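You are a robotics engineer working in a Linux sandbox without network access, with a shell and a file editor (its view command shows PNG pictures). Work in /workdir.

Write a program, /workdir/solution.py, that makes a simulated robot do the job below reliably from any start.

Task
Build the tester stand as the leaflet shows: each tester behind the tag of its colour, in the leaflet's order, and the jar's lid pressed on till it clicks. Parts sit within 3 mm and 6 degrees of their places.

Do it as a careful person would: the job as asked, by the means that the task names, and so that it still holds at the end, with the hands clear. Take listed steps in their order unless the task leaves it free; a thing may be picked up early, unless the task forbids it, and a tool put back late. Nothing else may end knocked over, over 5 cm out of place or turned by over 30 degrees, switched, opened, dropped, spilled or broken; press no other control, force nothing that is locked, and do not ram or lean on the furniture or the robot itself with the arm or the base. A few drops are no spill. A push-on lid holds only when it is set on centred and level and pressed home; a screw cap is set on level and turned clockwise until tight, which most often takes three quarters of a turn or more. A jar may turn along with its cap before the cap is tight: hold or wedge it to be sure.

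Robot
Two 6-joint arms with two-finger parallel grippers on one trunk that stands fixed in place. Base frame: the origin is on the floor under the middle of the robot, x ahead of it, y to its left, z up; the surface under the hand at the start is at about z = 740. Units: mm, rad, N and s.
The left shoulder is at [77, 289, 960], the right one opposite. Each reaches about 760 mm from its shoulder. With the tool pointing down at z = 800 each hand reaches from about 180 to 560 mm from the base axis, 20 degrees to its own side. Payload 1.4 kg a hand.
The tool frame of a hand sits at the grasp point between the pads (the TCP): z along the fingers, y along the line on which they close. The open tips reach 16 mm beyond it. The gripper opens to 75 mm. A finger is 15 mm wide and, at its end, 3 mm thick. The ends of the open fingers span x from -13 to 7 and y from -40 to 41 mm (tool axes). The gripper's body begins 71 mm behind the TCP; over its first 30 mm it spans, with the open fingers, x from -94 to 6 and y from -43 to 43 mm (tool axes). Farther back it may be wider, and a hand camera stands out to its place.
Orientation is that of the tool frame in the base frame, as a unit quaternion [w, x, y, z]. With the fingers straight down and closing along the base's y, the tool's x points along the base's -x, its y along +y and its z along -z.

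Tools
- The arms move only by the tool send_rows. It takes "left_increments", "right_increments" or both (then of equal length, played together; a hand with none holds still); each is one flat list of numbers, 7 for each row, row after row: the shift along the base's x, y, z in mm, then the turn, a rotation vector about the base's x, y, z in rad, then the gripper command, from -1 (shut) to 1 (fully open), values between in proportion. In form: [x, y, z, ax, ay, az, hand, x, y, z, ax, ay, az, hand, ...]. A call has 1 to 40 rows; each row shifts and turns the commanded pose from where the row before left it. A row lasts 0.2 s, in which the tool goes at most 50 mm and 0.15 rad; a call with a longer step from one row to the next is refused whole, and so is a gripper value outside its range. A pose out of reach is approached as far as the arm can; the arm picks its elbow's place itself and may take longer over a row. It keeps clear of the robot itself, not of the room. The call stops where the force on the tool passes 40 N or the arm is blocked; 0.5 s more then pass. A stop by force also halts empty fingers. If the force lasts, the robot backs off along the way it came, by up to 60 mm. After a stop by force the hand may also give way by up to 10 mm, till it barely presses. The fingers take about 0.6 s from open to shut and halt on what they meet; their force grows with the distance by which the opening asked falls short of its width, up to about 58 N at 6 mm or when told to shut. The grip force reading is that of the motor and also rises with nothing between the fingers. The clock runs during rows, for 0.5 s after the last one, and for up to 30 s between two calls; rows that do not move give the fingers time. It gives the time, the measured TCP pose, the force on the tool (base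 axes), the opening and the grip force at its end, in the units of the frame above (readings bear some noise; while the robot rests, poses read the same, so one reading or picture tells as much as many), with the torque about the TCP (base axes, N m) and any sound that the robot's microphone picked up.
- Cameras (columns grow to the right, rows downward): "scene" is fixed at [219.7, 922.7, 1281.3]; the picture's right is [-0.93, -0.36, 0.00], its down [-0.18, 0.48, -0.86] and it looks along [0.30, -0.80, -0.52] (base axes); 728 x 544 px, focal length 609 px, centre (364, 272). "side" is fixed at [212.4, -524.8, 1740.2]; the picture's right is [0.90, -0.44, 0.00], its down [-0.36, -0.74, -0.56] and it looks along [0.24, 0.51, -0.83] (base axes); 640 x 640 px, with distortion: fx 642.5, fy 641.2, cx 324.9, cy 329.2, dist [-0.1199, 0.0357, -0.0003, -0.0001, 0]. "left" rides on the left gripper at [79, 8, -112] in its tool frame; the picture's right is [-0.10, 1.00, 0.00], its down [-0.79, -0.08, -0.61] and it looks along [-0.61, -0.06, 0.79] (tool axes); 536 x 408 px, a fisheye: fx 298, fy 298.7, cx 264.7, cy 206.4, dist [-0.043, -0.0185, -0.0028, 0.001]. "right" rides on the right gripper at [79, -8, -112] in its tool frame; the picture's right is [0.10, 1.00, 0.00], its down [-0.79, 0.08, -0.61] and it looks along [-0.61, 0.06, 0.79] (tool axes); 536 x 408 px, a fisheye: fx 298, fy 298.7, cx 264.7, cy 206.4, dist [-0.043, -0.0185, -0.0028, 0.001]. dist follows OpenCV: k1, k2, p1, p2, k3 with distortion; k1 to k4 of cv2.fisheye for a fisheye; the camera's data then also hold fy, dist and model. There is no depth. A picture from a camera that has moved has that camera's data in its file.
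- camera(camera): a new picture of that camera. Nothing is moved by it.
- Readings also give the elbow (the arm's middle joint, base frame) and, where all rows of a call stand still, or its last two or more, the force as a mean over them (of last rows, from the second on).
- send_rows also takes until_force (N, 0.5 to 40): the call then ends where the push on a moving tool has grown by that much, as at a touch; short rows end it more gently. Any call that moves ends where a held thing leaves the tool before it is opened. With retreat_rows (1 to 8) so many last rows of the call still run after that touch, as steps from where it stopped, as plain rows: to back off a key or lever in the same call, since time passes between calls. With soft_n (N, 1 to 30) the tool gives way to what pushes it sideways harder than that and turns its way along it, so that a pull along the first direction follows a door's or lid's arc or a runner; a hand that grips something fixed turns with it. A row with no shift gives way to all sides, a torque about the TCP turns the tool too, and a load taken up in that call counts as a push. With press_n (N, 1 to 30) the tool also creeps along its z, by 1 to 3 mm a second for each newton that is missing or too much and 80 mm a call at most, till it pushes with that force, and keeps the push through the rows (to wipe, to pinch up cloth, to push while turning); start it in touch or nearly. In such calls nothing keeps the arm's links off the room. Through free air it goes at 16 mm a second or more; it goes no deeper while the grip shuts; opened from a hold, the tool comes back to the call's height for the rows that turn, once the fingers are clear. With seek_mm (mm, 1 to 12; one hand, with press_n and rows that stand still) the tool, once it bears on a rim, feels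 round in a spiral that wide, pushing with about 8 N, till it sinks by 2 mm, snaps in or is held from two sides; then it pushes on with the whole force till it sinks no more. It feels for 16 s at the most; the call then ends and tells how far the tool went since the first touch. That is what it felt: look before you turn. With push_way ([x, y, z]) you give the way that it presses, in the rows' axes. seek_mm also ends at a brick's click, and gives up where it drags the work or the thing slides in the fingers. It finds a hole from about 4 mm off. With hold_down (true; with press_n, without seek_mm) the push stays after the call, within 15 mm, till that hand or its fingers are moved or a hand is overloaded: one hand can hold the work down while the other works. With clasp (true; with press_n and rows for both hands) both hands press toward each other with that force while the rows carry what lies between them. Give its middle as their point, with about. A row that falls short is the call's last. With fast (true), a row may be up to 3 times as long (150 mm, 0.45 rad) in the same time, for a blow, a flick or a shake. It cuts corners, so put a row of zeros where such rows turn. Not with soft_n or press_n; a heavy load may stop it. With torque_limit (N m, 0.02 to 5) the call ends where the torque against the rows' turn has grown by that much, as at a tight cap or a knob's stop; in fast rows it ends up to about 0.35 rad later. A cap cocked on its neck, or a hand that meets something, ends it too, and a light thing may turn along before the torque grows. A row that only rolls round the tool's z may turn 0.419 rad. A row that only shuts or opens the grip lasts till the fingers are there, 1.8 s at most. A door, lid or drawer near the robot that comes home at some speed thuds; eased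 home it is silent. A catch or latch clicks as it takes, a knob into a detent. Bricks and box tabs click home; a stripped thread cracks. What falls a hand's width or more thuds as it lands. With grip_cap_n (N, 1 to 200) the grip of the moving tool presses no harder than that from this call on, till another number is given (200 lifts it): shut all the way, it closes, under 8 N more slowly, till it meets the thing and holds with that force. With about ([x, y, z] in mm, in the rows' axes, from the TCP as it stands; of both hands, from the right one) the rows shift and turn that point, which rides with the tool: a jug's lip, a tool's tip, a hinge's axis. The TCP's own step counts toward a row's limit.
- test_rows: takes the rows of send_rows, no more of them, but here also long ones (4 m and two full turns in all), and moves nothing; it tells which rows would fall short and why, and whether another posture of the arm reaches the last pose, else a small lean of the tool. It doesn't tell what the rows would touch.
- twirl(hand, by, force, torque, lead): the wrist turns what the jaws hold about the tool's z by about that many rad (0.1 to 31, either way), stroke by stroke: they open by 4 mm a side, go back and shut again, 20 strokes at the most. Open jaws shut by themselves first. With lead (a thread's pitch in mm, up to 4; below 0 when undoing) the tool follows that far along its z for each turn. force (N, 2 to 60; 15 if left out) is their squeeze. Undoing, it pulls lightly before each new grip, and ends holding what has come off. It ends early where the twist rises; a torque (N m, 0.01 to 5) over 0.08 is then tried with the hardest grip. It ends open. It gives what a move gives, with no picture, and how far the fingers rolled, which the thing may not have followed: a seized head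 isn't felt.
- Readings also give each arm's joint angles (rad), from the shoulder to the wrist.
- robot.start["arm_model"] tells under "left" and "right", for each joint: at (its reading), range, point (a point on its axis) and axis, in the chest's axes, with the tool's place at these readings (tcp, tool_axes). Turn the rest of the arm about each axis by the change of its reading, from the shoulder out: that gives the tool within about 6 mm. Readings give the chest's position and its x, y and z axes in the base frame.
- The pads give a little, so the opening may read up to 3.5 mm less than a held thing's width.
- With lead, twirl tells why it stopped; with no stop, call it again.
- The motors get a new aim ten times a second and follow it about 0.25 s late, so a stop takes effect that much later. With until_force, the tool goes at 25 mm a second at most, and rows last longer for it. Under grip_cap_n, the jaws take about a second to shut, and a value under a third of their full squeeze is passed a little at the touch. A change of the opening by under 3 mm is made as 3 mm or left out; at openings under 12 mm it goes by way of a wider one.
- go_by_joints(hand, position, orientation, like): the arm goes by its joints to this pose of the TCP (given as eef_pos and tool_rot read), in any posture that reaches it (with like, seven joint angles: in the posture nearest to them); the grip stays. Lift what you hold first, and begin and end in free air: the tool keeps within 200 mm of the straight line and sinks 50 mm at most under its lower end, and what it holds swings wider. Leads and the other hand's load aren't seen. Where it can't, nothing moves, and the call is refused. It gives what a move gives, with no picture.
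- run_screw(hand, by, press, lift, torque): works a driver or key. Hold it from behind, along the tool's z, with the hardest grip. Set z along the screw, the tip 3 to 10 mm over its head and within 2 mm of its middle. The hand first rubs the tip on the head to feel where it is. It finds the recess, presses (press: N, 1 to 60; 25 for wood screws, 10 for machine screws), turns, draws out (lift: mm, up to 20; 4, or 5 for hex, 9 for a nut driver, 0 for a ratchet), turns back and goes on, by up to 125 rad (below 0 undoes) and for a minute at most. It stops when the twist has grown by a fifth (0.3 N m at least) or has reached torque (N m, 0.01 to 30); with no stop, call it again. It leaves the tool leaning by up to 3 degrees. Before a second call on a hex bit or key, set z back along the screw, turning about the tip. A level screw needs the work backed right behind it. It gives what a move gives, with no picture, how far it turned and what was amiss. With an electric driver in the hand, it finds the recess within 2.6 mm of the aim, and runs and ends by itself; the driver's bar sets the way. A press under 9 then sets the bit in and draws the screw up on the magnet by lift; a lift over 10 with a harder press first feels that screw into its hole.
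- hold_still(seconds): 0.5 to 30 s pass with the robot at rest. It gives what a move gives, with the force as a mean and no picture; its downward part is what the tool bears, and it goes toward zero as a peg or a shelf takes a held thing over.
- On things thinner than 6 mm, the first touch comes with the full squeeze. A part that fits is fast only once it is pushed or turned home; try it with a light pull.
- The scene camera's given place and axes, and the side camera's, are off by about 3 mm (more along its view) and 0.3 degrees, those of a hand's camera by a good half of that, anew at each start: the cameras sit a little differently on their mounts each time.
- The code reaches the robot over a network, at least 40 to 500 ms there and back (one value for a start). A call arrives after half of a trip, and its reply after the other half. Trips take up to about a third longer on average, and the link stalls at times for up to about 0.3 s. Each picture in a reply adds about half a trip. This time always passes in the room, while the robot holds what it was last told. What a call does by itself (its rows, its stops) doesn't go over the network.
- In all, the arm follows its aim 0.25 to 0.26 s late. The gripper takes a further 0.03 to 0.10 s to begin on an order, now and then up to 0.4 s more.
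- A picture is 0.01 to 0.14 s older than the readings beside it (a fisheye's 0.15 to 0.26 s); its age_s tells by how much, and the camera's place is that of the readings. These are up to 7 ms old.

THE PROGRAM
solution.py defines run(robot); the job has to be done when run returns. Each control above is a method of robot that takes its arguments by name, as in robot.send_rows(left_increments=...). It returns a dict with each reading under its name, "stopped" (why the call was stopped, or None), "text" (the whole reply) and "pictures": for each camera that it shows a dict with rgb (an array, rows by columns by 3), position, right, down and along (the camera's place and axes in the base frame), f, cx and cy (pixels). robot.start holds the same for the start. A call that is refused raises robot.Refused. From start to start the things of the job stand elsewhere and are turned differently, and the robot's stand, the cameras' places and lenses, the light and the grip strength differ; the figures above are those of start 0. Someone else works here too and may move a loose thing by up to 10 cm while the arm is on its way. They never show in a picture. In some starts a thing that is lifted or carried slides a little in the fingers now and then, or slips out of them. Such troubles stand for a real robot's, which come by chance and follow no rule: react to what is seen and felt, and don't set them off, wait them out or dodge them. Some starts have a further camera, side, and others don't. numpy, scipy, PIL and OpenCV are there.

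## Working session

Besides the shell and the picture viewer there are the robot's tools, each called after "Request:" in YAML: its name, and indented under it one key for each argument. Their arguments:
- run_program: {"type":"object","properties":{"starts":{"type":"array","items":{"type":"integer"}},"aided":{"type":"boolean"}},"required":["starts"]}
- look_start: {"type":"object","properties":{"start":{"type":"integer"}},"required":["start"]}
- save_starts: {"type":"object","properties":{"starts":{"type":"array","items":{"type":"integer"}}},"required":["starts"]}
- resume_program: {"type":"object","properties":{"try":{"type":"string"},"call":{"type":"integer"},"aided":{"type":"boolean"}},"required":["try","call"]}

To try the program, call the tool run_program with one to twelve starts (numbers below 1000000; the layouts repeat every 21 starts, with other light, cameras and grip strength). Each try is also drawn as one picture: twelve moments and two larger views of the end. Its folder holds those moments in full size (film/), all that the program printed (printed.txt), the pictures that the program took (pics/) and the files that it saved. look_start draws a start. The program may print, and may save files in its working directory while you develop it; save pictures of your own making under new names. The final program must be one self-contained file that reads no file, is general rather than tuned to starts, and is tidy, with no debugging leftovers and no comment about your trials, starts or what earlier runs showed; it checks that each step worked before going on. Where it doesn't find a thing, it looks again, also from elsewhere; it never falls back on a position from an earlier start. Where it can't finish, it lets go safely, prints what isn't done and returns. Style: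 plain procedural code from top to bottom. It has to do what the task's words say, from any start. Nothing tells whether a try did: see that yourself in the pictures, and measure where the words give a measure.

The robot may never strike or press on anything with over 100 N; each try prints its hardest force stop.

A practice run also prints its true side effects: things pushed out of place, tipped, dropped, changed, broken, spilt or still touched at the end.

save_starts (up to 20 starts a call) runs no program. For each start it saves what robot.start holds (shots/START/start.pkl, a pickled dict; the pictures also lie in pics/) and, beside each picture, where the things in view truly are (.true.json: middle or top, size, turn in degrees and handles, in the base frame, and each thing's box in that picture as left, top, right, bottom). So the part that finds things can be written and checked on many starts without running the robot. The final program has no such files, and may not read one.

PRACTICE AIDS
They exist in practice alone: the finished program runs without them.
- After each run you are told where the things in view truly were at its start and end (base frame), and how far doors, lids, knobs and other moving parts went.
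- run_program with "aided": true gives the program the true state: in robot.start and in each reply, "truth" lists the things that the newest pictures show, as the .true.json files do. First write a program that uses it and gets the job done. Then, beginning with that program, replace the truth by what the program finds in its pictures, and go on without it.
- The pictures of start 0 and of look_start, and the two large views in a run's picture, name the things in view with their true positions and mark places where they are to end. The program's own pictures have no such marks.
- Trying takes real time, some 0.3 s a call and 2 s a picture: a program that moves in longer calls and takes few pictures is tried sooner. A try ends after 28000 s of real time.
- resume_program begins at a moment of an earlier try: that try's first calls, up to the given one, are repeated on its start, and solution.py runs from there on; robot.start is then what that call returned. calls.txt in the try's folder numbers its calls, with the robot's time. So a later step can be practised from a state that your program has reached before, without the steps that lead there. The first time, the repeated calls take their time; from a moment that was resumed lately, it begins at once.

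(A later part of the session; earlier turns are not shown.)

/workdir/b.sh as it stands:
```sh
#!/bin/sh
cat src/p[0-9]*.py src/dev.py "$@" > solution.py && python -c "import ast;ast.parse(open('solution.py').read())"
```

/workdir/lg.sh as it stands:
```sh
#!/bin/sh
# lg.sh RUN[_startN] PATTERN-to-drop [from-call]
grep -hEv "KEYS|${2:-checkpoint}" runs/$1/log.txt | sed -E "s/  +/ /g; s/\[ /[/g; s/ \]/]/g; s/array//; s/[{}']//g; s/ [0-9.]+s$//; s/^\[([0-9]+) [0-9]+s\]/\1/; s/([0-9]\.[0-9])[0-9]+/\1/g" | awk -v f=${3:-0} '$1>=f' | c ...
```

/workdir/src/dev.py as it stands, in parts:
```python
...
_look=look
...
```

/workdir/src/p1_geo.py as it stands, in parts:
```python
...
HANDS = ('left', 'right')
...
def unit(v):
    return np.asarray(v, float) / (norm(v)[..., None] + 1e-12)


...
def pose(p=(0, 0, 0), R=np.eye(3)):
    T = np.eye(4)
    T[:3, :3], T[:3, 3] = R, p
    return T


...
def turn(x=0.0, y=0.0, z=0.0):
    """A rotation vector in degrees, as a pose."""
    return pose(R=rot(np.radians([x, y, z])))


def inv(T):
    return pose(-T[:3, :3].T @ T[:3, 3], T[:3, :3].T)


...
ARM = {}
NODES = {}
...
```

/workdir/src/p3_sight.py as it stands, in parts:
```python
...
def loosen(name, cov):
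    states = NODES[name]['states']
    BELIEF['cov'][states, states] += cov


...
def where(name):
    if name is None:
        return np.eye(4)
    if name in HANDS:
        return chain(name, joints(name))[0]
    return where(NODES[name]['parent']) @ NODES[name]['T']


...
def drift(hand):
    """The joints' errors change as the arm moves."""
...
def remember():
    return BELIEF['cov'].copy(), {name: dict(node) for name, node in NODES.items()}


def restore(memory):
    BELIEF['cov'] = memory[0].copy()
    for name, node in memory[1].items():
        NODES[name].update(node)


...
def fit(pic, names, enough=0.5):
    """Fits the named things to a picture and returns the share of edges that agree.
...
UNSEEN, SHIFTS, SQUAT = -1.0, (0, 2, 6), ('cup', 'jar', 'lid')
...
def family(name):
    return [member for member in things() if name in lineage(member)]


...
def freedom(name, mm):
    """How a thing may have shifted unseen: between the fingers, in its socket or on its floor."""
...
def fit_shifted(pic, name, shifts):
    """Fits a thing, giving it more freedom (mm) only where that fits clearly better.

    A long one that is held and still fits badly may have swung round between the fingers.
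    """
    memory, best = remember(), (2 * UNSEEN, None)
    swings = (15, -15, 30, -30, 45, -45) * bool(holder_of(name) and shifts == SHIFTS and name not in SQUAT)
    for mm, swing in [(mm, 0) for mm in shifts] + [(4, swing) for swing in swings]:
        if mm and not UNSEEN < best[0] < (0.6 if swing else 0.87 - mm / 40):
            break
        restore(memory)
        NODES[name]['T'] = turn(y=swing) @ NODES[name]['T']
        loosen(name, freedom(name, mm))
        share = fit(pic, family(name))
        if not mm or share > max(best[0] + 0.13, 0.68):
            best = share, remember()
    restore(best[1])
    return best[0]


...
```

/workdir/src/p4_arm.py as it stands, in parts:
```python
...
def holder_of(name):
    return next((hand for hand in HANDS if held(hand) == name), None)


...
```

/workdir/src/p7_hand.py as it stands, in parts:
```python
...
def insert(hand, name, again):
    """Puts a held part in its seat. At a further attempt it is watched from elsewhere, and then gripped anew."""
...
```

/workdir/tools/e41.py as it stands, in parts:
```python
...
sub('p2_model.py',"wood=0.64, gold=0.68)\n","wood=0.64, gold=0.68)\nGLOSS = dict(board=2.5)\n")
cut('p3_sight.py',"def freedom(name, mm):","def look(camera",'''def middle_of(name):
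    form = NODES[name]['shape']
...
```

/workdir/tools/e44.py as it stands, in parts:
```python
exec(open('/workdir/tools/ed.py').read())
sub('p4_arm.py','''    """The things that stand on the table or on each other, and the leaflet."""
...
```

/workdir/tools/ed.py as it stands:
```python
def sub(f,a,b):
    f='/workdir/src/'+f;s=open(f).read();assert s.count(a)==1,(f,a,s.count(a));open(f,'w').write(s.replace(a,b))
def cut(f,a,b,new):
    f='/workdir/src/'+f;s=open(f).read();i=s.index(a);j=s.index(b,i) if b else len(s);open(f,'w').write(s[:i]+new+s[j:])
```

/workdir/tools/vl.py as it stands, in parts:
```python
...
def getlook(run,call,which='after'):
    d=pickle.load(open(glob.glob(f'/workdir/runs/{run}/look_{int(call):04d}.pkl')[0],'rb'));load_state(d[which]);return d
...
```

```bash
cd /workdir && cat src/p9_job.py && cat src/p4_arm.py
```

```text
# ----------------------------------------------------------------- the job

def build(hand, name):
    """Puts one part in its place, starting again from wherever a trouble leaves it."""
    for attempt in range(10):
        find_lost(BASES[name], name)
        try:
            take(hand, name, min(attempt, 3))
            insert(hand, name, attempt > 0)
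            release(hand, name)
            return
        except Trouble as why:
            log('TROUBLE', why)
            print(f'Trying again, as {why}.')
    raise Trouble(f'the {name} could not be put in its place')


def survey():
    for name in [name for name, node in NODES.items() if node['lost']]:
        find(name)


def inspect():
    """Looks over the finished stand, and puts right the loose parts that have left their places."""
    points = apply(where('plinth'), list(itertools.product((-84, 0, 84), (-40, 45), (40, 100))))
    for hand in HANDS:
        watch(hand, points, stay=0)
    unsteady_frame(2)
    pics = [look(hand) for hand in HANDS]
    for name, hand, _, _ in build_order():
        if kind_of(name) in ('tag', 'tester', 'cup'):
            seen = max(fit(pic, [name]) for pic in pics)
            log('inspect', name, round(seen, 2))
            if seen < 0.5 and not sits(hand, name):
                build(hand, name)


def withdraw():
    """Sets down whatever is still held and takes the hands clear."""
    for hand in HANDS:
        try:
            if held(hand):
                set_down(hand, hand, held(hand))
            park(hand)
        except (Trouble, ROBOT['link'].Refused) as why:
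            print(f'The {hand} hand could not be taken clear: {why}.')


def run(robot):
    connect(robot)
    declare_things()
    left_to_do = ['plinth', *BASES, 'last check']
    try:
        survey()
        bring_plinth()
        left_to_do.remove('plinth')
        for name, hand, _, _ in build_order():
            build(hand, name)
            left_to_do.remove(name)
        inspect()
        print('The tester stand is built.')
    except (Trouble, robot.Refused) as why:
        print(f'Stopped, as {why}. Not done: {", ".join(left_to_do)}.')
    withdraw()


# --------------------------------------------------------------- clearance
# For this the arm is a cloud of balls: rows of x, y, z and radius.

def finger_balls():
    balls = []
    for z in (13.5, 9, 4, -2, -9, -17, -27, -38, -50):
        inner, outer, back = (np.interp(z, FINGER[:, 0], FINGER[:, k]) for k in (1, 2, 3))
        r = (outer - inner) / 2
        count = 2 + int((6.5 - back - 2 * r) / max(5, 1.5 * r))
        balls += [(x, inner + r, z, r) for x in np.linspace(back + r, 6.5 - r, count)]
    return np.array(balls + [(x, 14, -62, 11) for x in range(-84, 0, 16)])


FINGER_BALLS = finger_balls()
BODY_BALLS = np.array([(x, y, -78, 16) for x in (-79, -55, -32, -9) for y in (-29, -10, 10, 29)]
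                      + [(-45, 0, z, 40) for z in (-112, -140, -170)])
CAMERA_BALLS = np.array([(x, 8, -135 + x / 7, 7) for x in range(0, 75, 12)] + [(87, 8, -119, 17)])
FURNITURE = [(shape([box((-300, 184), span(500), (849, 922), 'dark'),
                     box((-300, 110), span(500), (700, 855), 'dark'),
                     *(cylinder(77, y, (900, 1060), 55, 'dark') for y in span(289))]), np.eye(4)),
             (shape([box((0, 200), span(330), (0, 330), 'paper')]), shift(LEAFLET, 120, TABLE) @ turn(y=28))]
WHOLE_TABLE = shape([box((300, 900), span(700), (TABLE, 915), 'table')]), np.eye(4)
SURROUNDINGS = shape([box(span(140), span(140), (-300, 0), 'table')])


def held(hand):
    return next((name for name in things() if NODES[name]['parent'] == hand), None)


def holder_of(name):
    return next((hand for hand in HANDS if held(hand) == name), None)


def hand_balls(hand, T, opening, load=None):
    finger, mirror = FINGER_BALLS + [0, opening / 2, 0, 0], np.array([1, -1, 1, 1])
    balls = [finger, finger * mirror, BODY_BALLS, CAMERA_BALLS * (1 if hand == 'left' else mirror)]
    if load:
        balls.append(np.insert(apply(NODES[load]['T'], NODES[load]['shape']['skin']), 3, 1.0, axis=1))
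    balls = np.vstack(balls)
    return np.c_[apply(T, balls[:, :3]), balls[:, 3]]


def arm_balls(hand, q, opening=None, load=True):
    T, _, points = chain(hand, q)
    links = np.vstack([np.linspace(points[1], points[2], 6)[4], np.linspace(points[2], points[3], 7), points[4]])
    return np.vstack([hand_balls(hand, T, opening or ARM[hand]['opening'], load and held(hand)),
                      np.insert(links, 3, 46.0, axis=1)])


def skin_of(name):
    return apply(where(name), NODES[name]['shape']['skin'])


def on_table(*but):
    return [(NODES[name]['shape'], where(name)) for name in things()
            if name not in but and lineage(name)[-1] not in HANDS]


def unknown():
    """The spaces in which lost things may be."""
    return [WHOLE_TABLE if name in ('plinth', *STOCK) else
            (SURROUNDINGS, shift(*where(name)[:2, 3], skin_of(name)[:, 2].max()))
            for name, node in NODES.items() if node['lost'] and (node['seen'] or name in ('plinth', *STOCK))]


def obstacles(*but):
    return FURNITURE + on_table(*but) + unknown()


def gap(balls, items, most=50.0):
    """The least room between the balls and the items or the table."""
    centres, radii = balls[:, :3], balls[:, 3]
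    least = min(most, (centres[:, 2] - radii).min() - TABLE)
    for form, W in items:
        local = (centres - W[:3, 3]) @ W[:3, :3]
        near = norm(local - np.clip(local, form['low'], form['high'])) - radii < least
        for solid in form['solids'] if near.any() else []:
            least = min(least, (distance(solid, local[near]) - radii[near]).min())
    return least


def ball_gap(a, b):
    squares = (a[:, :3] ** 2).sum(1)[:, None] + (b[:, :3] ** 2).sum(1) - 2 * a[:, :3] @ b[:, :3].T
    return (np.sqrt(np.maximum(squares, 0)) - a[:, 3:] - b[:, 3]).min()


def other(hand):
    return HANDS[1 - HANDS.index(hand)]


def room_along(hand, path):
    items, rest = obstacles(), arm_balls(other(hand), joints(other(hand)))
    clouds = [arm_balls(hand, q) for q in path]
    return np.array([min(gap(balls, items, 30), ball_gap(balls, rest) - 15) for balls in clouds])


# ------------------------------------------------------------------ motion

STIFFNESS = np.array([80, 80, 80, 10, 10, 10]) * 1000.0
WEIGHT = dict(side=0.9, step=0.9, board=0.6, tester=0.5, cup=0.8, jar=0.6)


class Trouble(Exception):
    """A step that did not work."""


def take_readings(reply):
    ROBOT['reply'] = reply
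    if any(sound in str(reply.get('heard')) for sound in ('snap', 'click')):
        ROBOT['clicked'] = True
    for hand, arm in ARM.items():
        w, *v = reply[hand + '_tool_rot']
        arm['pose'] = pose(reply[hand + '_eef_pos'], rot(2 * np.arctan2(norm(v), w) * unit(v)))
        angles = np.array(reply[hand + '_joint angles'])[JOINTS]
        arm['read'] = solve(hand, mount_error(hand) @ arm['pose'], angles, arm['stops'])[0]
        arm['opening'] = reply[hand + '_opening']


def connect(robot):
    """Sets up the arms and the cameras from the first readings."""
    start = robot.start
    ROBOT.update(link=robot, fixed=[camera for camera in start['pictures'] if camera not in HANDS])
    chest = pose(start['chest position'], np.array(start['chest axes']).T)
    for hand in HANDS:
        model = start['arm_model'][hand]
        u, _, v = np.linalg.svd(np.array(model['tool_axes']).T)
        ARM[hand] = dict(
            chest=chest, tool=pose(model['tcp'], u @ v), base=apply(chest, model['point'][0]),
            axis=unit(np.array(model['axis'])[JOINTS]), point=np.array(model['point'])[JOINTS],
            at=np.array(model['at'])[JOINTS], range=np.array(model['range'])[JOINTS].T,
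            sag=np.zeros(6), lag=np.array([4.5, 15.5, 6, 7, 9, 6]) / 1000, grip=1.0)
        ARM[hand]['stops'] = ARM[hand]['range'] + [[-0.2], [0.2]]
        put('mount ' + hand, None, chest, spread(12, 12, 12, 0.01, 0.01, 0.01))
        put(hand, None, np.zeros(6), np.diag(np.radians([1.2, 0.7, 0.7, 3, 3, 3]) ** 2))
    take_readings(start)
    for hand, arm in ARM.items():
        arm.update(command=arm['pose'], looked=arm['read'])
        constrain((twist(shift(*-arm['pose'][:3, 3])) @ leverage(hand))[:3], np.zeros(3), [6, 6, 6])
    for camera, pic in start['pictures'].items():
        if camera in HANDS:
            ARM[camera]['bracket'] = inv(ARM[camera]['pose']) @ camera_pose(pic)
            put('camera ' + camera, camera, ARM[camera]['bracket'], spread(2, 2, 2, 0.25, 0.25, 0.25))
            fit(dict(pic, node='camera ' + camera), [camera + ' +', camera + ' -'])
        else:
            put('camera ' + camera, None, camera_pose(pic), spread(3, 3, 5, 0.35, 0.35, 0.35))


def check_hold(hand):
    """Notes when what the hand held has slipped out. The cup may then still hang by its strips."""
    arm, name = ARM[hand], held(hand)
    if not name or arm['opening'] > 0.8 * arm['hold'] - 0.5:
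        return
    if name == 'cup' and arm['opening'] > 10:
        NODES[name]['T'] = NODES[name]['T'] @ shift(z=inv(NODES[name]['T'])[2, 3] - 74)
        loosen(name, spread(2, 2, 8, 4, 4, 1))
        arm['hold'], ROBOT['makeshift'] = arm['opening'], True
        raise Trouble('the cup has slid down to its strips')
    hang(name, None)
    NODES[name]['lost'] = True
    raise Trouble(f'the {name} slipped out of the fingers')


def last_aim(reply, aims):
    """The pose that a hand is left commanded to after rows that led through these aims."""
    short = re.search(r'row (\d+): .*?short by ([\d.]+) mm and ([\d.]+) rad', reply['text'])
    if not short:
        return aims[-1]
    end, before = aims[int(short[1])], aims[int(short[1]) - 1]
    missed = float(short[2]) + 3 * np.degrees(float(short[3]))
    return blend(end, before, min(1, missed / (np.dot(apart(end, before), (1, 3)) + 1e-6)))


def send(hand, commands, grips=None, **options):
    """Plays joint commands, one to a row. Returns whether all of them ran."""
    arm, rows, aims = ARM[hand], [], [ARM[hand]['command']]
    low, high = arm['range'] + [[0.02], [-0.02]]
    low[2] = least_elbow(hand, 5)
    for q, fingers in zip(commands, grips or itertools.repeat(arm['grip'])):
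        A, B = aims[-1], inv(mount_error(hand)) @ chain(hand, np.clip(q, low, high))[0]
        step = np.r_[B[:3, 3] - A[:3, 3], rotvec(B[:3, :3] @ A[:3, :3].T)]
        count = 1 + int(max(norm(step[:3]) / 49, norm(step[3:]) / 0.148))
        rows += [[*(step / count).tolist(), float(fingers)]] * count
        aims += [blend(A, B, (k + 1) / count) for k in range(count)]
    arm['aim'] = commands[-1]
    for first in range(0, len(rows), 40):
        reply = ROBOT['link'].send_rows(**{hand + '_increments': sum(rows[first:first + 40], [])}, **options)
        take_readings(reply)
        arm['command'] = arm['pose'] if reply['stopped'] else last_aim(reply, aims[first:first + 41])
        arm['grip'] = rows[first:first + 40][-1][-1]
        check_hold(hand)
        if reply['stopped'] or 'short' in reply['text']:
            return False
    return True


def spring(hand, q, force, point=None):
    """The command's offset that makes the tool push with a force at a point."""
    return jacobian(hand, q, point)[1][:3].T @ force / STIFFNESS


def bearing_load(hand, q):
    name = held(hand)
    if not name:
        return 0.0
    middle = apply(chain(hand, q)[0] @ NODES[name]['T'], middle_of(name))
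    return spring(hand, q, WEIGHT.get(name.split()[0], 0.0) * UP, middle)


def drive(hand, path, offsets=None):
    """Follows true joint angles. In free air (no offsets) it learns the joints' lag."""
    arm, commands = ARM[hand], []
    way, mark = np.zeros(6), joints(hand)
    for k, q in enumerate(path):
        moves = abs(q - mark) > 0.0012
        way, mark = np.where(moves, np.sign(q - mark), way), np.where(moves, q, mark)
        commands.append(q - NODES[hand]['T'] + arm['sag'] + arm['lag'] * way + bearing_load(hand, q)
                        + (0 if offsets is None else offsets[k]))
    done = send(hand, commands)
    if done and offsets is None:
        short = np.clip(path[-1] - joints(hand), -0.02, 0.02) * abs(way)
        arm['sag'] = np.clip(arm['sag'] + 0.3 * short, -0.03, 0.03)
        arm['lag'] = np.clip(arm['lag'] + 0.06 * short * way, 0.002, 0.03)
    return done


def eased(count):
    return (1 - np.cos(np.pi * np.arange(1, count + 1) / count)) / 2


def joint_path(hand, poses):
    path = [joints(hand)]
    for T in poses:
        path.append(solve(hand, T, path[-1])[0])
    return path[1:]


def glide(hand, goal, step=12.0):
    """Moves the tool along a straight line."""
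    start = where(hand)
    mm, degrees = apart(start, goal)
    count = 1 + int(max(mm / step, degrees / 4))
    return drive(hand, joint_path(hand, [blend(start, goal, f) for f in eased(count)]))


def settle(hand, goal, within=1.0, tries=3):
    """Closes in on a goal and returns whether it came near. A hand that is held up learns nothing."""
    arm, goal = ARM[hand], nearest(hand, goal)
    learned = dict(sag=arm['sag'], lag=arm['lag'])
    for _ in range(tries):
        mm, degrees = apart(where(hand), goal)
        if mm < within and degrees < 0.7 * within:
            break
        glide(hand, goal)
    near = apart(where(hand), goal)[0] < within + 4.5
    if not near:
        arm.update(learned)
    return near


def joint_leg(hand, a, b, speed=1.0):
    ends = [chain(hand, a + f * (b - a))[0] for f in (0, 0.5, 1)]
    mm, degrees = np.add(apart(*ends[:2]), apart(*ends[1:]))
    return [a + f * (b - a) for f in eased(2 + int(max(mm / 28, degrees / 5) / speed))]


def raised(hand, q, height, draw):
    """The posture q lifted to a height, and drawn in by draw or as far as that needs."""
    T = chain(hand, q)[0]
    inward = unit((ARM[hand]['base'] - T[:3, 3]) * [1, 1, 0])
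    for back in draw + np.array([0, 20, 50, 100]):
        lifted, miss = solve(hand, pose(max(0, height - T[2, 3]) * UP + back * inward) @ T, q)
        if miss < 1 and slack(hand, lifted) > 0:
            break
    return lifted


def route(hand, goal):
    """The best way to a pose over whatever is between, and the room (mm) that it has to spare."""
    start, (end, miss) = joints(hand), solve(hand, goal)
    if miss > 45:
        return -100.0, []
    ends = np.array([where(hand)[:3, 3], goal[:3, 3]])
    routes = []
    for rise, draw in itertools.product((0, 40, 80, 130, 180, 240, 300), (0, 120, -80)):
        stops = [start, *(raised(hand, q, ends[:, 2].min() + rise, draw) for q in (start, end)), end]
        legs = [(a, b) for a, b in zip(stops, stops[1:]) if abs(a - b).max() > 0.003] or [(start, end)]
        path = [start] + [q for a, b in legs for q in joint_leg(hand, a, b)]
        room, at = room_along(hand, path), np.array([chain(hand, q)[0][:3, 3] for q in path])
        needed = np.minimum(28, (room[[0, -1]] - 4 + 0.15 * norm(at[:, None] - ends)).min(1))
        routes.append(((room - needed).min(), path[1:]))
        if routes[-1][0] >= 0:
            break
    return max(routes, key=lambda option: option[0])


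def park(hand):
    goal = shift(330, 420 if hand == 'left' else -420, 1000) @ pointing(0, 0)
    if apart(where(hand), goal)[0] > 60:
        travel(hand, goal, False)


def travel(hand, goal, right_of_way=True):
    (spare, path), right_of_way = route(hand, goal), right_of_way and not held(other(hand))
    if spare < -12 and right_of_way:
        park(other(hand))
        spare, path = route(hand, goal)
    log('tight route', hand, round(spare, 1)) if spare < 0 else 0
    if spare < -16:
        raise Trouble(f'the {hand} hand has no free way')
    if not drive(hand, path) and apart(where(hand), goal)[0] > 40:
        if right_of_way:
            park(other(hand))
        raise Trouble(f'the {hand} hand was stopped on its way')


def set_fingers(hand, opening, **options):
    """Takes the strain off the arm, then moves the fingers."""
    arm = ARM[hand]
    rest = arm['read'] + arm['sag']
    fingers = min(1.0, opening / 37.5 - 1)
    send(hand, [rest] * 3, [arm['grip'], fingers, fingers], **options)
```

```bash
cd /workdir && cat tools/t58.py; cat tools/vl.py; ./lg.sh 050_start70 "XXXX" 688 | cut -c1-200 | head -80
```

```text
exec(open('/workdir/tools/vl.py').read().split("if __name__")[0])
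import re,copy
def snap(camera):
    ARM.update(copy.deepcopy(CUR['after']['arm']))
    for h in HANDS:ARM[h]['looked']=CUR['before']['arm'][h]['looked'];drift(h)
    return dict(CUR['pic'])
def fit_shifted(pic,name,shifts):
    mem=remember();T0=NODES[name]['T'];o=[]
    for mm in (0,2,6):
        restore(mem);loosen(name,freedom(name,mm));sh=fit(pic,family(name),0);o.append('%.2f %d/%d'%(sh,*apart(T0,NODES[name]['T'])))
    print(' | '.join(o));return 1
for a in sys.argv[1:]:
    run,call=a.split(':');run=run.replace('_','_start');CUR=getlook(run,call,'before');print(a,CUR['wanted'][0],end=': ');_look(CUR['pic']['node'][7:],CUR['wanted'][0])
# vl.py RUN call[:name[:zoom]] ...  -> viz/v.png ; raw crop beside overlay crop
exec(open('/workdir/tools/lib.py').read())
def getlook(run,call,which='after'):
    d=pickle.load(open(glob.glob(f'/workdir/runs/{run}/look_{int(call):04d}.pkl')[0],'rb'));load_state(d[which]);return d
def crop(pic,name,size=int(os.environ.get("S",420)),zoom=None,names=None):
    C=where(pic['node']);f=NODES[name]['shape'];px=project(pic,apply(inv(C)@where(name),f['skin']));c=(px.min(0)+px.max(0))/2
    w=zoom or max(50,(px.max(0)-px.min(0)).max()*1.5);k=size/w;o=c-w/2
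    M=np.array([[k,0,-k*o[0]],[0,k,-k*o[1]]]);raw=cv2.warpAffine(pic['rgb'][...,::-1],M,(size,size),flags=cv2.INTER_CUBIC)
    raw=(255*(raw/255.)**.8).astype(np.uint8);im=raw.copy()
    s=edge_samples(pic,names or things(),scenery(),2);d,q=find_edges(pic,s,2)
    for u,dd,qq in zip(s['pixel'],d,q):cv2.circle(im,tuple(np.round((u-o)*k*16).astype(int)),16,(0,255,0) if qq>0 and abs(dd)<1 else (0,0,255),-1,cv2.LINE_AA,4)
    if pic.get('model')=='fisheye':raw,im=raw[::-1,::-1],im[::-1,::-1]
    return np.ascontiguousarray(np.vstack([raw,im]))
if __name__=='__main__':
    ims=[]
    for a in sys.argv[2:]:
        a=a.split(':');d=getlook(sys.argv[1],a[0]);name=(a[1] if len(a)>1 and a[1] else d['wanted'][0]).replace('_',' ')
        im=crop(dict(d['pic']),name,zoom=float(a[2]) if len(a)>2 else None);cv2.putText(im,a[0],(4,16),0,.55,(255,255,255));ims.append(im)
    cv2.imwrite('/workdir/viz/v.png',np.hstack(ims))
688 ease 7.5
688 PICK left cup [-2.9 0.2 48.] 20.0 40 0.0
690 look left left tray: 0.9, plinth: 0.6, cup: 0.8
693 look left left tray: 0.9, plinth: 0.6, cup: 0.8
696 over cup 0.7
698 look left left tray: 0.8, cup: 0.7
699 shut [-1.9 -1.9 1.1 0.2 -0.4 0.1] 39.3
701 watch right 0.3 [225.7 -204.7 960.0 -82.8 112.7 34.3] 2
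705 look left plinth: 0.8, left tray: 0.9, cup: 0.3
705 inhand [-0.0 0.0 0.0 0.0 0.1 0.]
707 look left plinth: 0.8, left tray: 0.9, cup: 0.4
707 inhand [-0.0 0. 0.0 -0. -0.0 0.]
708 look right plinth: 0.9, right tray: 0.7, cup: 0.5
708 inhand [-0.5 0.8 -0.0 0.2 0.2 -0.1]
711 aimed [-1.3 -0.6 6.2 -0.0 -0.0 -0.2]
711 == checkpoint cup aim call 711
715 look left plinth: 0.8, left tray: 0.9, cup: 0.3
715 inhand [-0.0 0.0 0.0 0.0 0. -0.0]
717 look left plinth: 0.8, left tray: 0.9, cup: 0.3
717 inhand [-0.0 0. 0.0 -0. -0. 0.]
718 look right plinth: 0.9, right tray: 0.7, cup: 0.5
718 inhand [-0.2 0.2 -0.1 -0.0 0.0 -0.0]
721 aimed [-0.3 -0.0 5.7 0.1 -0.2 -0.1]
721 == checkpoint cup aim call 721
725 look left plinth: 0.8, left tray: 0.9, cup: 0.3
725 inhand [-0. -0.0 0.0 0. -0. -0.]
727 look left plinth: 0.8, left tray: 0.9, cup: 0.4
727 inhand [-0.0 0. 0.0 -0. 0. 0.]
728 look right plinth: 0.9, right tray: 0.7, cup: 0.5
728 inhand [-0.1 0.0 -0.1 0.0 0.1 -0.]
731 aimed [-0.6 0.2 5.8 0.0 -0.1 -0.0]
731 == checkpoint cup aim call 731
733 TROUBLE the cup does not go in
733 watch right 0.6 [306.6 -217.2 959.7 -103.4 98.8 42.8] 2
736 look left plinth: 0.8, left tray: 0.9, cup: 0.7
736 inhand [-15.6 -0.5 -8.1 -0.4 7.9 -0.0]
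736 TROUBLE the cup has slid in the fingers
736 watch right 0.4 [306.6 -217.2 959.7 -103.4 98.8 42.8] 4
739 look left plinth: 0.8, left tray: 0.9, cup: 0.9
739 inhand [12.8 -0.0 -3.5 0.7 -6.3 -0.1]
741 look left plinth: 0.8, left tray: 0.9, cup: 0.7
741 inhand [-0.0 0.1 0.0 0.1 -0.0 -0.0]
742 look right plinth: 0.9, left tray: 0.9, cup: 0.7
742 inhand [0.1 0.0 -0.0 0.0 -0.0 0.0]
745 aimed [-2.1 -0.1 0.5 0.1 0.2 -0.1]
745 == checkpoint cup aim call 745
746 pressed [0.5 -1.7 0.5 -0.1 -0.0 -0.2] 0.6
748 relaxed [0.5 -0.8 1.4 -0.2 -0.2 -0.1]
751 look right plinth: 0.8, cup: 0.9
752 look left plinth: 0.7, left tray: 0.9, right tray: 0.1, cup: 0.7
752 DONE cup [-0.0 -0.1 0.0 0.0 0.3 -85.9] lean -0.1 None
752 == checkpoint cup call 752
```

```bash
cd /workdir && cat > tools/t65.py <<'EOF'
exec(open('/workdir/tools/vl.py').read().split("if __name__")[0])
import re,copy
def snap(camera):
    ARM.update(copy.deepcopy(CUR['after']['arm']))
    for h in HANDS:ARM[h]['looked']=CUR['before']['arm'][h]['looked'];drift(h)
    return dict(CUR['pic'])
def fit_shifted(pic,name,shifts):
    mem=remember();T0=NODES[name]['T'];o=[]
    down=unit(-where(holder_of(name))[2,:3]*[1,0,1])
    for mm,dr in ((0,0),(2,0),(6,0),(4,7),(4,14),(4,21)):
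        restore(mem);NODES[name]['T']=pose(dr*down)@T0;loosen(name,freedom(name,mm));sh=fit(pic,family(name),0);o.append('%.2f %s'%(sh,(inv(T0)@NODES[name]['T'])[:3,3].round(0)))
    print(' | '.join(o));return 1
for a in sys.argv[1:]:
    run,call=a.split(':');run=run.replace('_','_start');CUR=getlook(run,call,'before');print(a,CUR['wanted'][0],end=': ');_look(CUR['pic']['node'][7:],CUR['wanted'][0])
EOF
python tools/t65.py 050_70:705 050_70:707 050_70:708 050_70:715 050_70:717 050_70:718 050_70:736 050_70:739; S=300 python tools/vl.py 050_start70 705 707 708 739 741
```

```text
050_70:705 cup: 0.39 [0. 1. 0.] | 0.40 [0. 1. 1.] | 0.50 [-12.  -3. -11.] | 0.88 [ -3.   1. -13.] | 0.88 [ -2.   1. -14.] | 0.88 [ -1.   1. -15.]
050_70:707 cup: 0.42 [-0.  1. -0.] | 0.45 [-0.  1.  1.] | 0.63 [ -4.  -4. -11.] | 0.61 [ -4.  -3. -12.] | 0.82 [ -3.   1. -14.] | 0.83 [ -2.   0. -15.]
050_70:708 cup: 0.58 [-1.  1. -0.] | 0.59 [-1.  1. -0.] | 0.96 [ -2.   0. -14.] | 0.96 [ -1.   0. -14.] | 0.94 [  0.   1. -16.] | 0.95 [  1.   1. -17.]
050_70:715 cup: 0.36 [ 0.  0. -0.] | 0.36 [1. 0. 1.] | 0.67 [-15.  -1. -10.] | 0.65 [-14.  -0. -12.] | 0.66 [-14.  -1. -13.] | 0.66 [-13.  -0. -15.]
050_70:717 cup: 0.39 [0. 0. 0.] | 0.40 [0. 0. 0.] | 0.67 [ -5.  -4. -11.] | 0.60 [ -5.  -3. -12.] | 0.82 [ -4.  -0. -14.] | 0.80 [ -3.  -0. -15.]
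050_70:718 cup: 0.57 [-0.  0. -0.] | 0.62 [-1.  0. -1.] | 0.92 [ -2.  -0. -14.] | 0.93 [ -2.  -0. -14.] | 0.94 [ -0.   1. -15.] | 0.91 [ -0.   1. -17.]
050_70:736 cup: 0.35 [-0. -0.  0.] | 0.33 [ 0. -0.  0.] | 0.72 [-16.  -1.  -8.] | 0.71 [-15.  -1. -11.] | 0.71 [-14.  -1. -13.] | 0.63 [-11.  -2. -16.]
050_70:739 cup: 0.58 [-0. -0. -0.] | 0.60 [ 0. -0. -0.] | 0.90 [13. -0. -4.] | 0.90 [13. -0. -4.] | 0.91 [13. -0. -4.] | 0.43 [ -7.  -6. -21.]
```

View /workdir/viz/v.png

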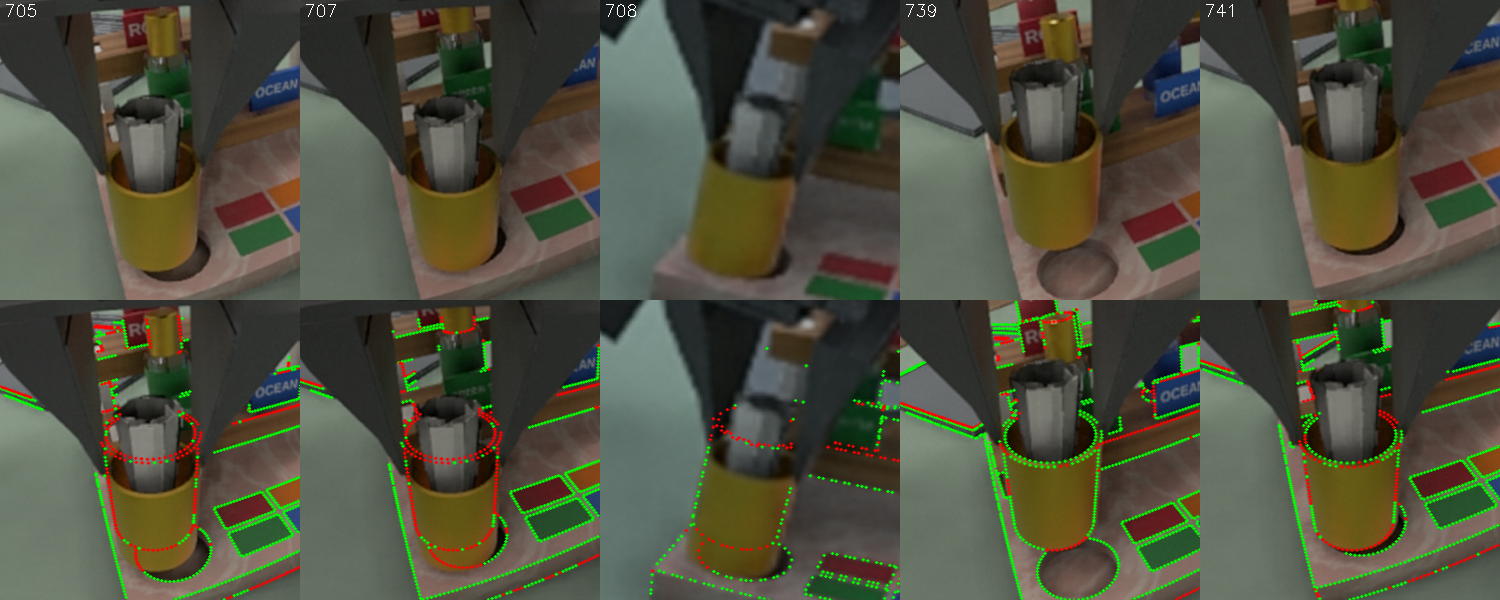

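```bash
cd /workdir && python - <<'EOF'
exec(open('/workdir/tools/ed.py').read())
cut('p3_sight.py','''    A long one that is held and still''','''        loosen(name, freedom(name, mm))
        share = fit(pic, family(name))''','''    One that is held may also have sunk between the fingers or, if it is long, swung round.
    """
    memory, best = remember(), (2 * UNSEEN, None)
    trials = [(mm, np.eye(4), 0.87 - mm / 40) for mm in shifts]
    if holder_of(name) and shifts == SHIFTS and name in SQUAT:
        trials.insert(2, (4, pose(-12 * unit(where(holder_of(name))[2, :3] * [1, 0, 1])), 0.77))
    elif holder_of(name) and shifts == SHIFTS:
        trials += [(4, turn(y=swing), 0.6) for swing in (15, -15, 30, -30, 45, -45)]
    for mm, slide, poor in trials:
        if mm and not UNSEEN < best[0] < poor:
            break
        restore(memory)
        NODES[name]['T'] = slide @ NODES[name]['T']
''')
EOF
cat tools/ed.py; sed -n '/^def fit_shifted/,/^def look/p' src/p3_sight.py; cat src/p6_plan.py
```

```text
def sub(f,a,b):
    f='/workdir/src/'+f;s=open(f).read();assert s.count(a)==1,(f,a,s.count(a));open(f,'w').write(s.replace(a,b))
def cut(f,a,b,new):
    f='/workdir/src/'+f;s=open(f).read();i=s.index(a);j=s.index(b,i) if b else len(s);open(f,'w').write(s[:i]+new+s[j:])
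def fit_shifted(pic, name, shifts):
    """Fits a thing, giving it more freedom (mm) only where that fits clearly better.

    One that is held may also have sunk between the fingers or, if it is long, swung round.
    """
    memory, best = remember(), (2 * UNSEEN, None)
    trials = [(mm, np.eye(4), 0.87 - mm / 40) for mm in shifts]
    if holder_of(name) and shifts == SHIFTS and name in SQUAT:
        trials.insert(2, (4, pose(-12 * unit(where(holder_of(name))[2, :3] * [1, 0, 1])), 0.77))
    elif holder_of(name) and shifts == SHIFTS:
        trials += [(4, turn(y=swing), 0.6) for swing in (15, -15, 30, -30, 45, -45)]
    for mm, slide, poor in trials:
        if mm and not UNSEEN < best[0] < poor:
            break
        restore(memory)
        NODES[name]['T'] = slide @ NODES[name]['T']
        loosen(name, freedom(name, mm))
        share = fit(pic, family(name))
        if not mm or share > max(best[0] + 0.13, 0.68):
            best = share, remember()
    restore(best[1])
    return best[0]


def look(camera, wanted=None, shifts=(0,)):


# ------------------------------------------------------- places and grasps

SLOT_FLOOR, WELL_FLOOR, TAG_FLOOR, TESTER_FLOOR = 8.0, 11.0, 7.0, 4.0


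def build_order():
    """The leaflet's steps: the part, the hand, what it goes into and its place there."""
    jobs = [('side 1', 'left', 'plinth', shift(95, 28, SLOT_FLOOR)),
            ('side 2', 'left', 'plinth', shift(-95, 28, SLOT_FLOOR)),
            ('step 1', 'left', 'plinth', shift(0, -7, SLOT_FLOOR + 42)),
            ('step 2', 'left', 'plinth', shift(0, 43, SLOT_FLOOR + 76)),
            ('board', 'left', 'plinth', shift(0, 78, SLOT_FLOOR + 127))]
    for kind, y, z in (('tag', -16.2, TAG_FLOOR), ('tester', 7, TESTER_FLOOR)):
        jobs += [(f'{kind} {colour}', 'right', f'step {2 - k // 3}', shift(58 * (k % 3 - 1), y, z))
                 for k, colour in enumerate(COLOURS)]
    return jobs + [('cup', 'left', 'plinth', shift(-84, -65, WELL_FLOOR)),
                   ('jar', 'right', 'plinth', shift(84, -65, WELL_FLOOR)),
                   ('lid', 'right', 'jar', shift(z=36))]


BASES = {name: base for name, _, base, _ in build_order()}
PLACES = {name: place for name, _, _, place in build_order()}
FRAME = ('side 1', 'side 2', 'step 1', 'step 2', 'board')
WIDTH = dict(side=20, step=48, board=4, tag=36, tester=18, cup=40, jar=40, lid=42)
PICK_ROOM, PLACE_ROOM = 15, 9


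# How each kind of part enters its seat: the corner that leads, the tilt about
# x and y that puts it lowest, how far from the rim it is aimed, the depth.
ENTRY = dict(
    side=((4, 60), (-3, 6), (-3, -3.5), 20 - SLOT_FLOOR),
    step=((95, 0), (0, 3), (0, -1), 14),
    board=((0, -2), (8, 0), (0, 3.5), 28),
    tag=((18, 1.5), (-12, 5), (-3.5, -3.5), 16 - TAG_FLOOR),
    tester=((0, -12.4), (10, 0), (0, 4.5), 16 - TESTER_FLOOR),
    cup=((20, 0), (0, 6), (-5, 0), 20 - WELL_FLOOR),
    jar=((0, 20), (-6, 0), (0, -5), 20 - WELL_FLOOR),
    lid=((0, 20), (-6, 0), (0, 4), 6))


def frame_lean():
    """By how much (rad) the sides lean along the plinth."""
    return np.mean([rotvec(NODES[name]['T'][:3, :3])[1] for name in FRAME[:2]])


def sway(name):
    """How far (mm) a part of the frame moves along the plinth as the sides lean by one rad."""
    return PLACES[name][2, 3] - SLOT_FLOOR if name in FRAME else 0.0


def frame_play(name):
    return 0.08 * sway(name)


def seat_of(name):
    """Where a part goes, with the things that carry it as they stand."""
    return where(BASES[name]) @ shift(x=sway(name) and sway(name) * frame_lean()) @ PLACES[name]


def entry_pose(name, height, tilted=1.0, inside=1.0):
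    """The part on its way in, with its leading corner at a height over the seat's floor."""
    corner, tilt, inset, _ = ENTRY[kind_of(name)]
    return (seat_of(name) @ shift(*np.add(corner, np.multiply(inset, inside)), height)
            @ turn(*np.multiply(tilt, tilted)) @ shift(*np.negative(corner)))


def ideal_seat(name):
    return where(name) if name == 'plinth' else ideal_seat(BASES[name]) @ PLACES[name]


def grasps(kind):
    """Tool poses in a part's frame, each with a cost."""
    if kind == 'side':
        return [(shift(0, 50, z) @ pointing(heading, tilt), abs(z - 108) / 10 + abs(tilt - 30) / 10)
                for heading in (0, 180) for z in (108, 122, 136) for tilt in range(20, 71, 10)]
    if kind == 'step':
        return [(turn(z=heading) @ shift(x, 0, z) @ pointing(0, tilt), (abs(x) + abs(tilt - 15) + z - 19) / 10)
                for heading in (0, 180) for x in (-20, 0) for z in (19, 22.5) for tilt in (-10, 0, 15, 25, 35)]
    if kind == 'board':
        return [(turn(z=heading) @ shift(x, 0, 48) @ pointing(0, tilt), abs(x) / 15 + abs(tilt - 10) / 10)
                for heading in (0, 180) for x in (0, 20, 40, 60) for tilt in (0, 4, 8, 13, 20)]
    if kind == 'tag':
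        return [(shift(z=28) @ pointing(heading, tilt), abs(tilt - 20) / 10)
                for heading in (90, -90) for tilt in (0, 10, 20, 30, 40, 50)]
    height, best = dict(tester=(71, 25), cup=(48, 20), jar=(31, 15), lid=(18.5, 0))[kind]
    return [(shift(x=-2 - tilt / 10 if kind == 'lid' else -3, z=min(height, 76 - tilt / 6)) @ pointing(0, tilt),
             abs(tilt - best) / 10) for tilt in range(0, 61, 10)]


# Where a part that lies flat is pinched: across and up in its face, the way
# across which the fingers close (0 is up) and the width. HALF is half its thickness.
PINCHES = dict(
    side=[(50, 100, 90, 20), (50, 125, 90, 20), (-35, 28, 0, 56)],
    step=[(x, 8, 0, 16) for x in (-45, 45)], board=[(x, 30, 0, 60) for x in (-60, 0, 60)],
    tag=[(0, 21, 90, 36), (0, 9, 90, 36), (-8, 15, 0, 30), (8, 15, 0, 30)],
    tester=[(0, 61, 90, 18), (0, 36, 90, 25), (0, 20, 90, 25)],
    cup=[(0, 38, 90, 38), (0, 26, 90, 38), (0, 14, 90, 38)], jar=[(0, 24, 90, 40), (0, 11, 90, 40)])
HALF = dict(side=4, step=24, board=2, tag=1.4, tester=12.4, cup=19, jar=20)
# Where a plate is held by its faces: across and up, and how the fingers are turned from pointing to its foot.
EDGES = dict(
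    side=[(-46, 20, -90), (-46, 14, -135), (-20, 14, 180), (20, 14, 180), (46, 14, 135), (46, 30, 90), (46, 60, 90)],
    step=[(u, v, angle + tilt) for u in (-70, -45, 45, 70)
          for v, angle in ((19, 0), (-3, 180)) for tilt in (-25, 0, 25)],
    board=[(side * u, v, side * angle) for side in (-1, 1)
           for u, v, angle in ((98, 35, 90), (96, 48, 45), (96, 20, 135), (50, 12, 180), (0, 12, 180), (70, 48, 0))],
    tag=[(side * u, v, side * angle) for side in (-1, 1)
         for u, v, angle in ((0, -5, 180), (8, -3, 135), (20, -3, 135), (22, 6, 90), (22, 24, 90), (8, 35, 0))])


def floor_grasps(name):
    """Grasps, with their widths, on a part that lies flat. The tips end just over the floor.

    A round part can also be taken from a little to one side.
    """
    kind, found, (x, y) = kind_of(name), [], where(name)[2, :2]
    top = np.degrees(np.arctan2(y, x)) * (kind in ROUND)
    faces = [(90, roll) for roll in (0, 14, -14, 28, -28)] if kind in ROUND else [(90, 0), (-90, 0)]
    for (u, v, way, width), (face, roll), flip, tilt in itertools.product(
            PINCHES.get(kind, []), faces, (0, 180), (-35, -20, 0, 20, 35, 45)):
        angles = np.radians([tilt, roll])
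        depth = (HALF[kind] - 2.5 - abs(np.sin(angles)) @ (6, width / 2 + 8)) / np.cos(angles).prod()
        T = turn(z=top + roll) @ breadth(name) @ shift(u, 0, v) @ turn(x=face) @ pointing(way + flip, tilt)
        if depth > 1.5 or not roll:
            found.append((T @ shift(z=min(depth, 13.5) - 15.5), width))
    return found


def can_stand(name, grasp):
    """Whether a part can be set on its foot from a grasp."""
    return kind_of(name) not in PLATES and gap(hand_balls('left', shift(z=TABLE) @ grasp, 50), []) > -2


def face_grasps(name):
    return [(breadth(name) @ shift(u, 0, v) @ turn(y=angle) @ pointing(flip, 0), 2 * HALF[kind_of(name)])
            for u, v, angle in EDGES.get(kind_of(name), []) for flip in (0, 180)]


def well_grasps():
    """Grasps on a step that has no room beside it: one finger, or both, go into its wells."""
    walls = [(0, -14, 0, 20), (0, 21, 0, 6), (-29, 7, 90, 36), (29, 7, 90, 36)]
    return [(shift(x, y, 9) @ pointing(heading + flip, tilt) @ shift(z=-15), width)
            for x, y, heading, width in walls for flip in (0, 180) for tilt in (10, 20, 30)]


def backed_off(T, mm):
    """A tool pose drawn back, half along the fingers and half upward, but not across them."""
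    return T @ shift(*mm * unit((UP - T[:3, 2]) @ T[:3, :3] * (1, 0, 1)))


def merit(hand, T, opening, items):
    """How comfortably the hand reaches a pose: below zero, it does not."""
    heading = np.degrees(np.arctan2(-T[0, 1], T[1, 1]))
    off = abs(wrap(heading - bearing(hand, T[:3, 3])))
    if off > 125 or T[2, 2] > 0.3:
        return -100.0
    q, miss = solve(hand, T)
    if miss > 22:
        return -30 - miss
    (back, back_miss), (lifted, lift_miss) = solve(hand, backed_off(T, 30), q), solve(hand, shift(z=25) @ T, q)
    free = min(slack(hand, posture) for posture in (q, back, lifted))
    balls = np.vstack([arm_balls(hand, *stage, False) for stage in ((back, opening), (q, opening), (q, opening - 8))])
    tips = (balls[:, :3] - T[:3, 3]) @ T[:3, 2] > -5
    room = min(gap(balls[~tips], items, 14) - 3, 3 * gap(balls[tips], items, 4))
    strain = 0.7 * miss + 0.1 * (back_miss + lift_miss) + 8 * max(0, 0.9 - back[2], 0.9 - q[2]) + off / 100
    return min(room, 60 * free, 10) + 2 * min(room, 0) - strain


def best_turn(hand, name, poses, grasp, opening):
    """The merit of holding a part at some poses with a grasp, and the turn that a round one gets for it."""
    kind, items, best = kind_of(name), obstacles(name), (-1000.0, 0.0)
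    ahead = bearing(hand, poses[0][:3, 3]) - yaw_of(poses[0] @ grasp @ turn(y=180))
    for spin in ahead + np.arange(-120, 121, 12) if kind in ROUND and poses[0][2, 2] > 0.7 else [0.0]:
        worst = 100.0
        for W in poses:
            if worst > best[0]:
                worst = min(worst, merit(hand, W @ turn(z=spin) @ grasp, opening, items))
        best = max(best, (worst, spin))
    return best


def picking(hand, name, W, grasp, width):
    return best_turn(hand, name, [W], grasp, width + PICK_ROOM)


def approach(hand, name, grasp, width):
    """The merit of a grasp on a part where it is, the spin for it, and how the tool is best set off from it.

    In a tight spot the tool keeps to one side, and a loose part comes to it as the fingers close.
    """
    options = []
    for side in (0, 1, -1):
        aside = shift(0, 4 * side, -2.5 * abs(side)) @ turn(x=6 * side)
        ease, spin = picking(hand, name, where(name), grasp @ aside, width)
        options.append((ease - 4 * abs(side), spin, aside))
        if NODES[name]['socket'] or not -70 < options[0][0] < -2:
            break
    return max(options, key=lambda option: option[0])


def placing(hand, name, grasp):
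    poses = [seat_of(name), entry_pose(name, min(12, ENTRY[kind_of(name)][3]))]
    return best_turn(hand, name, poses, grasp, WIDTH[kind_of(name)] + PLACE_ROOM)


def onward_grasps(hand, name):
    """The grasps that suit a part's place, best first."""
    options = [(placing(hand, name, grasp)[0] - cost, grasp) for grasp, cost in grasps(kind_of(name))]
    return [(grasp, WIDTH[kind_of(name)]) for _, grasp in sorted(options, key=lambda option: -option[0])[:3]]


def all_round(holds):
    return [(turn(z=spin) @ grasp, width) for grasp, width in holds for spin in range(0, 360, 45)]


def hands_apart(holds):
    """The room (mm) between the hands at their holds on a part."""
    return ball_gap(*(hand_balls(hand, grasp, width + PICK_ROOM) for hand, (grasp, width) in holds.items()))


def choose_grasp(hand, name, daring):
    """The merit and the way of the best grasp for both picking and placing a part; daring shuffles the choice."""
    options = []
    for grasp, cost in grasps(kind_of(name)):
        at_pick, spin, aside = approach(hand, name, grasp, WIDTH[kind_of(name)])
        at_place = placing(hand, name, grasp)[0] if at_pick > -30 else -50
        score = min(at_pick, at_place) + 0.2 * max(at_pick, at_place) - cost + daring * RNG.normal()
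        options.append((score, min(at_pick, at_place), hand, turn(z=spin) @ grasp, aside, WIDTH[kind_of(name)]))
    return max(options, key=lambda option: option[0])[1:]


def choose_rescue(placer, name, daring):
    """The hand and the hold that are best for just lifting a part from where it lies.

    On a round part that cannot be stood up from it, the hold has to leave room for the other hand.
    """
    kind, options, takers = kind_of(name), [], all_round(onward_grasps(placer, name))
    holds = [(grasp, WIDTH[kind], cost) for grasp, cost in grasps(kind)]
    if where(name)[2, 2] < 0.9:
        holds += [(grasp, width, 0) for grasp, width in floor_grasps(name) + face_grasps(name)]
    elif kind == 'step':
        holds += [(grasp, width, 4 * (width != 20)) for grasp, width in well_grasps()]
    for hand, (grasp, width, cost) in itertools.product(HANDS, holds):
        ease, spin, aside = approach(hand, name, grasp, width)
        if ease < -30:
            continue
        score = ease - cost - 3 * (where(name) @ grasp)[2, 2] + daring * RNG.normal()
        if can_stand(name, grasp):
            score += 3
        elif kind in ROUND:
            score += 2 * min(0, max(hands_apart({hand: (grasp, width), other(hand): hold}) for hold in takers) - 15)
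        options.append((score, hand, turn(z=spin) @ grasp, aside, width))
    if not options:
        NODES[name]['lost'] = True
        raise Trouble(f'the {name} lies out of reach')
    log('rescue', round(max(option[0] for option in options), 1))
    return max(options, key=lambda option: option[0])[1:]


def room_map(name, height):
    """A map of how far (mm) the table is clear, up to its edge, of all that is higher than a height."""
    free = np.zeros((640, 500), np.uint8)
    free[10:-10, 60:358] = relief(name)[10:-10, 60:358] < height + 1.5
    return 2 * (cv2.distanceTransform(free, cv2.DIST_L2, 5) - cv2.distanceTransform(1 - free, cv2.DIST_L2, 5))


def free_places(hand, name):
    """Poses on the table or a tray that are clear of all else, the handiest for a hand first."""
    field, heights = room_map(name, TABLE + TRAY_FLOOR), relief(name)
    yaws, places = (0,) if kind_of(name) in ROUND else range(-180, 180, 15), []
    for angle, r, yaw in itertools.product(range(-75, 76, 5), range(240, 481, 20), yaws):
        W = shift(*ARM[hand]['base'][:2]) @ turn(z=angle) @ shift(x=r) @ turn(z=yaw)
        points = apply(W, NODES[name]['shape']['skin'])
        room = min(map_values(field, points).min(), points[:, 0].min() - 200, 45)
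        if room > 12:
            W[2, 3] = map_values(heights, W[:2, 3])
            places.append((room - abs(r - 380) / 10 - norm(W[:2, 3] - where(name)[:2, 3]) / 30, W))
    return [W for _, W in sorted(places, key=lambda place: -place[0])]


def choose_place(holder, hand, name):
    """Where a held part can be stood so that a hand can take it on to its place."""
    onward, best = onward_grasps(hand, name), (-20.0, None)
    for W in free_places(hand, name)[:40 if kind_of(name) in ROUND else 600]:
        ease = picking(holder, name, W, inv(NODES[name]['T']), ARM[holder]['hold'])[0]
        if ease > best[0]:
            ease = min(ease, max(picking(hand, name, W, *hold)[0] for hold in onward))
            best = max(best, (ease, W), key=lambda option: option[0])
        if best[0] > 4:
            break
    if best[1] is None:
        raise Trouble(f'there is no room to set the {name} down')
    return best[1]


def meeting_merit(name, W, holds):
    """How well both hands, the giver first, reach their holds on a part at a pose in the air."""
    items, clouds = obstacles(), []
    worst = gap(np.insert(apply(W, NODES[name]['shape']['skin']), 3, 1.0, axis=1), items) - 35
    for hand, (grasp, width) in holds.items():
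        T, opening = W @ grasp, width + PICK_ROOM
        worst = min(worst, merit(hand, T, opening, items + [(NODES[name]['shape'], W)] * len(clouds)))
        if worst < -10:
            return worst
        clouds.append([arm_balls(hand, solve(hand, backed_off(T, mm))[0], opening, False) for mm in (0, 20, 55)])
        worst = min(worst, gap(clouds[-1][0], items) - 30)
    return min(worst, *(2 * ball_gap(a, b) - 8 for a, b in itertools.product(*clouds)))


def meeting(name, giver, given, taken):
    """The merit of the best pose in the air for passing a part from one hold to another, and that pose."""
    holds, handy = {giver: given, other(giver): taken}, 0
    if hands_apart(holds) < 4:
        return -100.0, None
    turns = Rotation.random(3000, random_state=RNG).as_matrix()
    for hand, (grasp, _) in holds.items():
        inward = -1 if hand == 'left' else 1
        handy += turns @ grasp[:3, 2] @ (0.4, 0.6 * inward, -0.7) + turns @ grasp[:3, 1] @ (-0.2 * inward, 0.25, 0)
    poses = [pose(RNG.uniform((310, -120, 900), (430, 160, 1060)), R) @ shift(*-taken[0][:3, 3])
             for R in turns[np.argsort(-handy)[:30]]]
    return max(((meeting_merit(name, W, holds), W) for W in poses), key=lambda option: option[0])


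def next_hand_over(hand, name):
    """The pose and the hold for passing a part on, so that in the end a hand has a grasp for its place."""
    giver, onward, options = holder_of(name), onward_grasps(hand, name), []
    holds = all_round(onward) if kind_of(name) in ROUND else face_grasps(name) if giver == hand else onward
    for hold in holds:
        ease, W = meeting(name, giver, (inv(NODES[name]['T']), ARM[giver]['hold']), hold)
        if giver == hand and ease > -6 and not can_stand(name, hold[0]):
            ease = min(ease, meeting(name, other(hand), hold, onward[0])[0] - 2)
        options.append((ease, W, hold))
    ease, W, hold = max(options, key=lambda option: option[0])
    log('meeting', [round(option[0]) for option in options])
    if ease < -6:
        raise Trouble(f'the hands cannot pass the {name} between them')
    return W, *hold
```

```bash
cd /workdir && python - <<'EOF'
exec(open('/workdir/tools/ed.py').read())
sub('p9_job.py','except (Trouble, robot.Refused) as why:','except (Trouble, robot.Refused, np.linalg.LinAlgError) as why:')
EOF
cp -r src bak/src_j; ./b.sh; python tools/t58.py 050_70:705 | head -3
```

```text
050_70:705 cup: 0.39 0/0 | 0.40 1/0 | 0.50 16/7
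```

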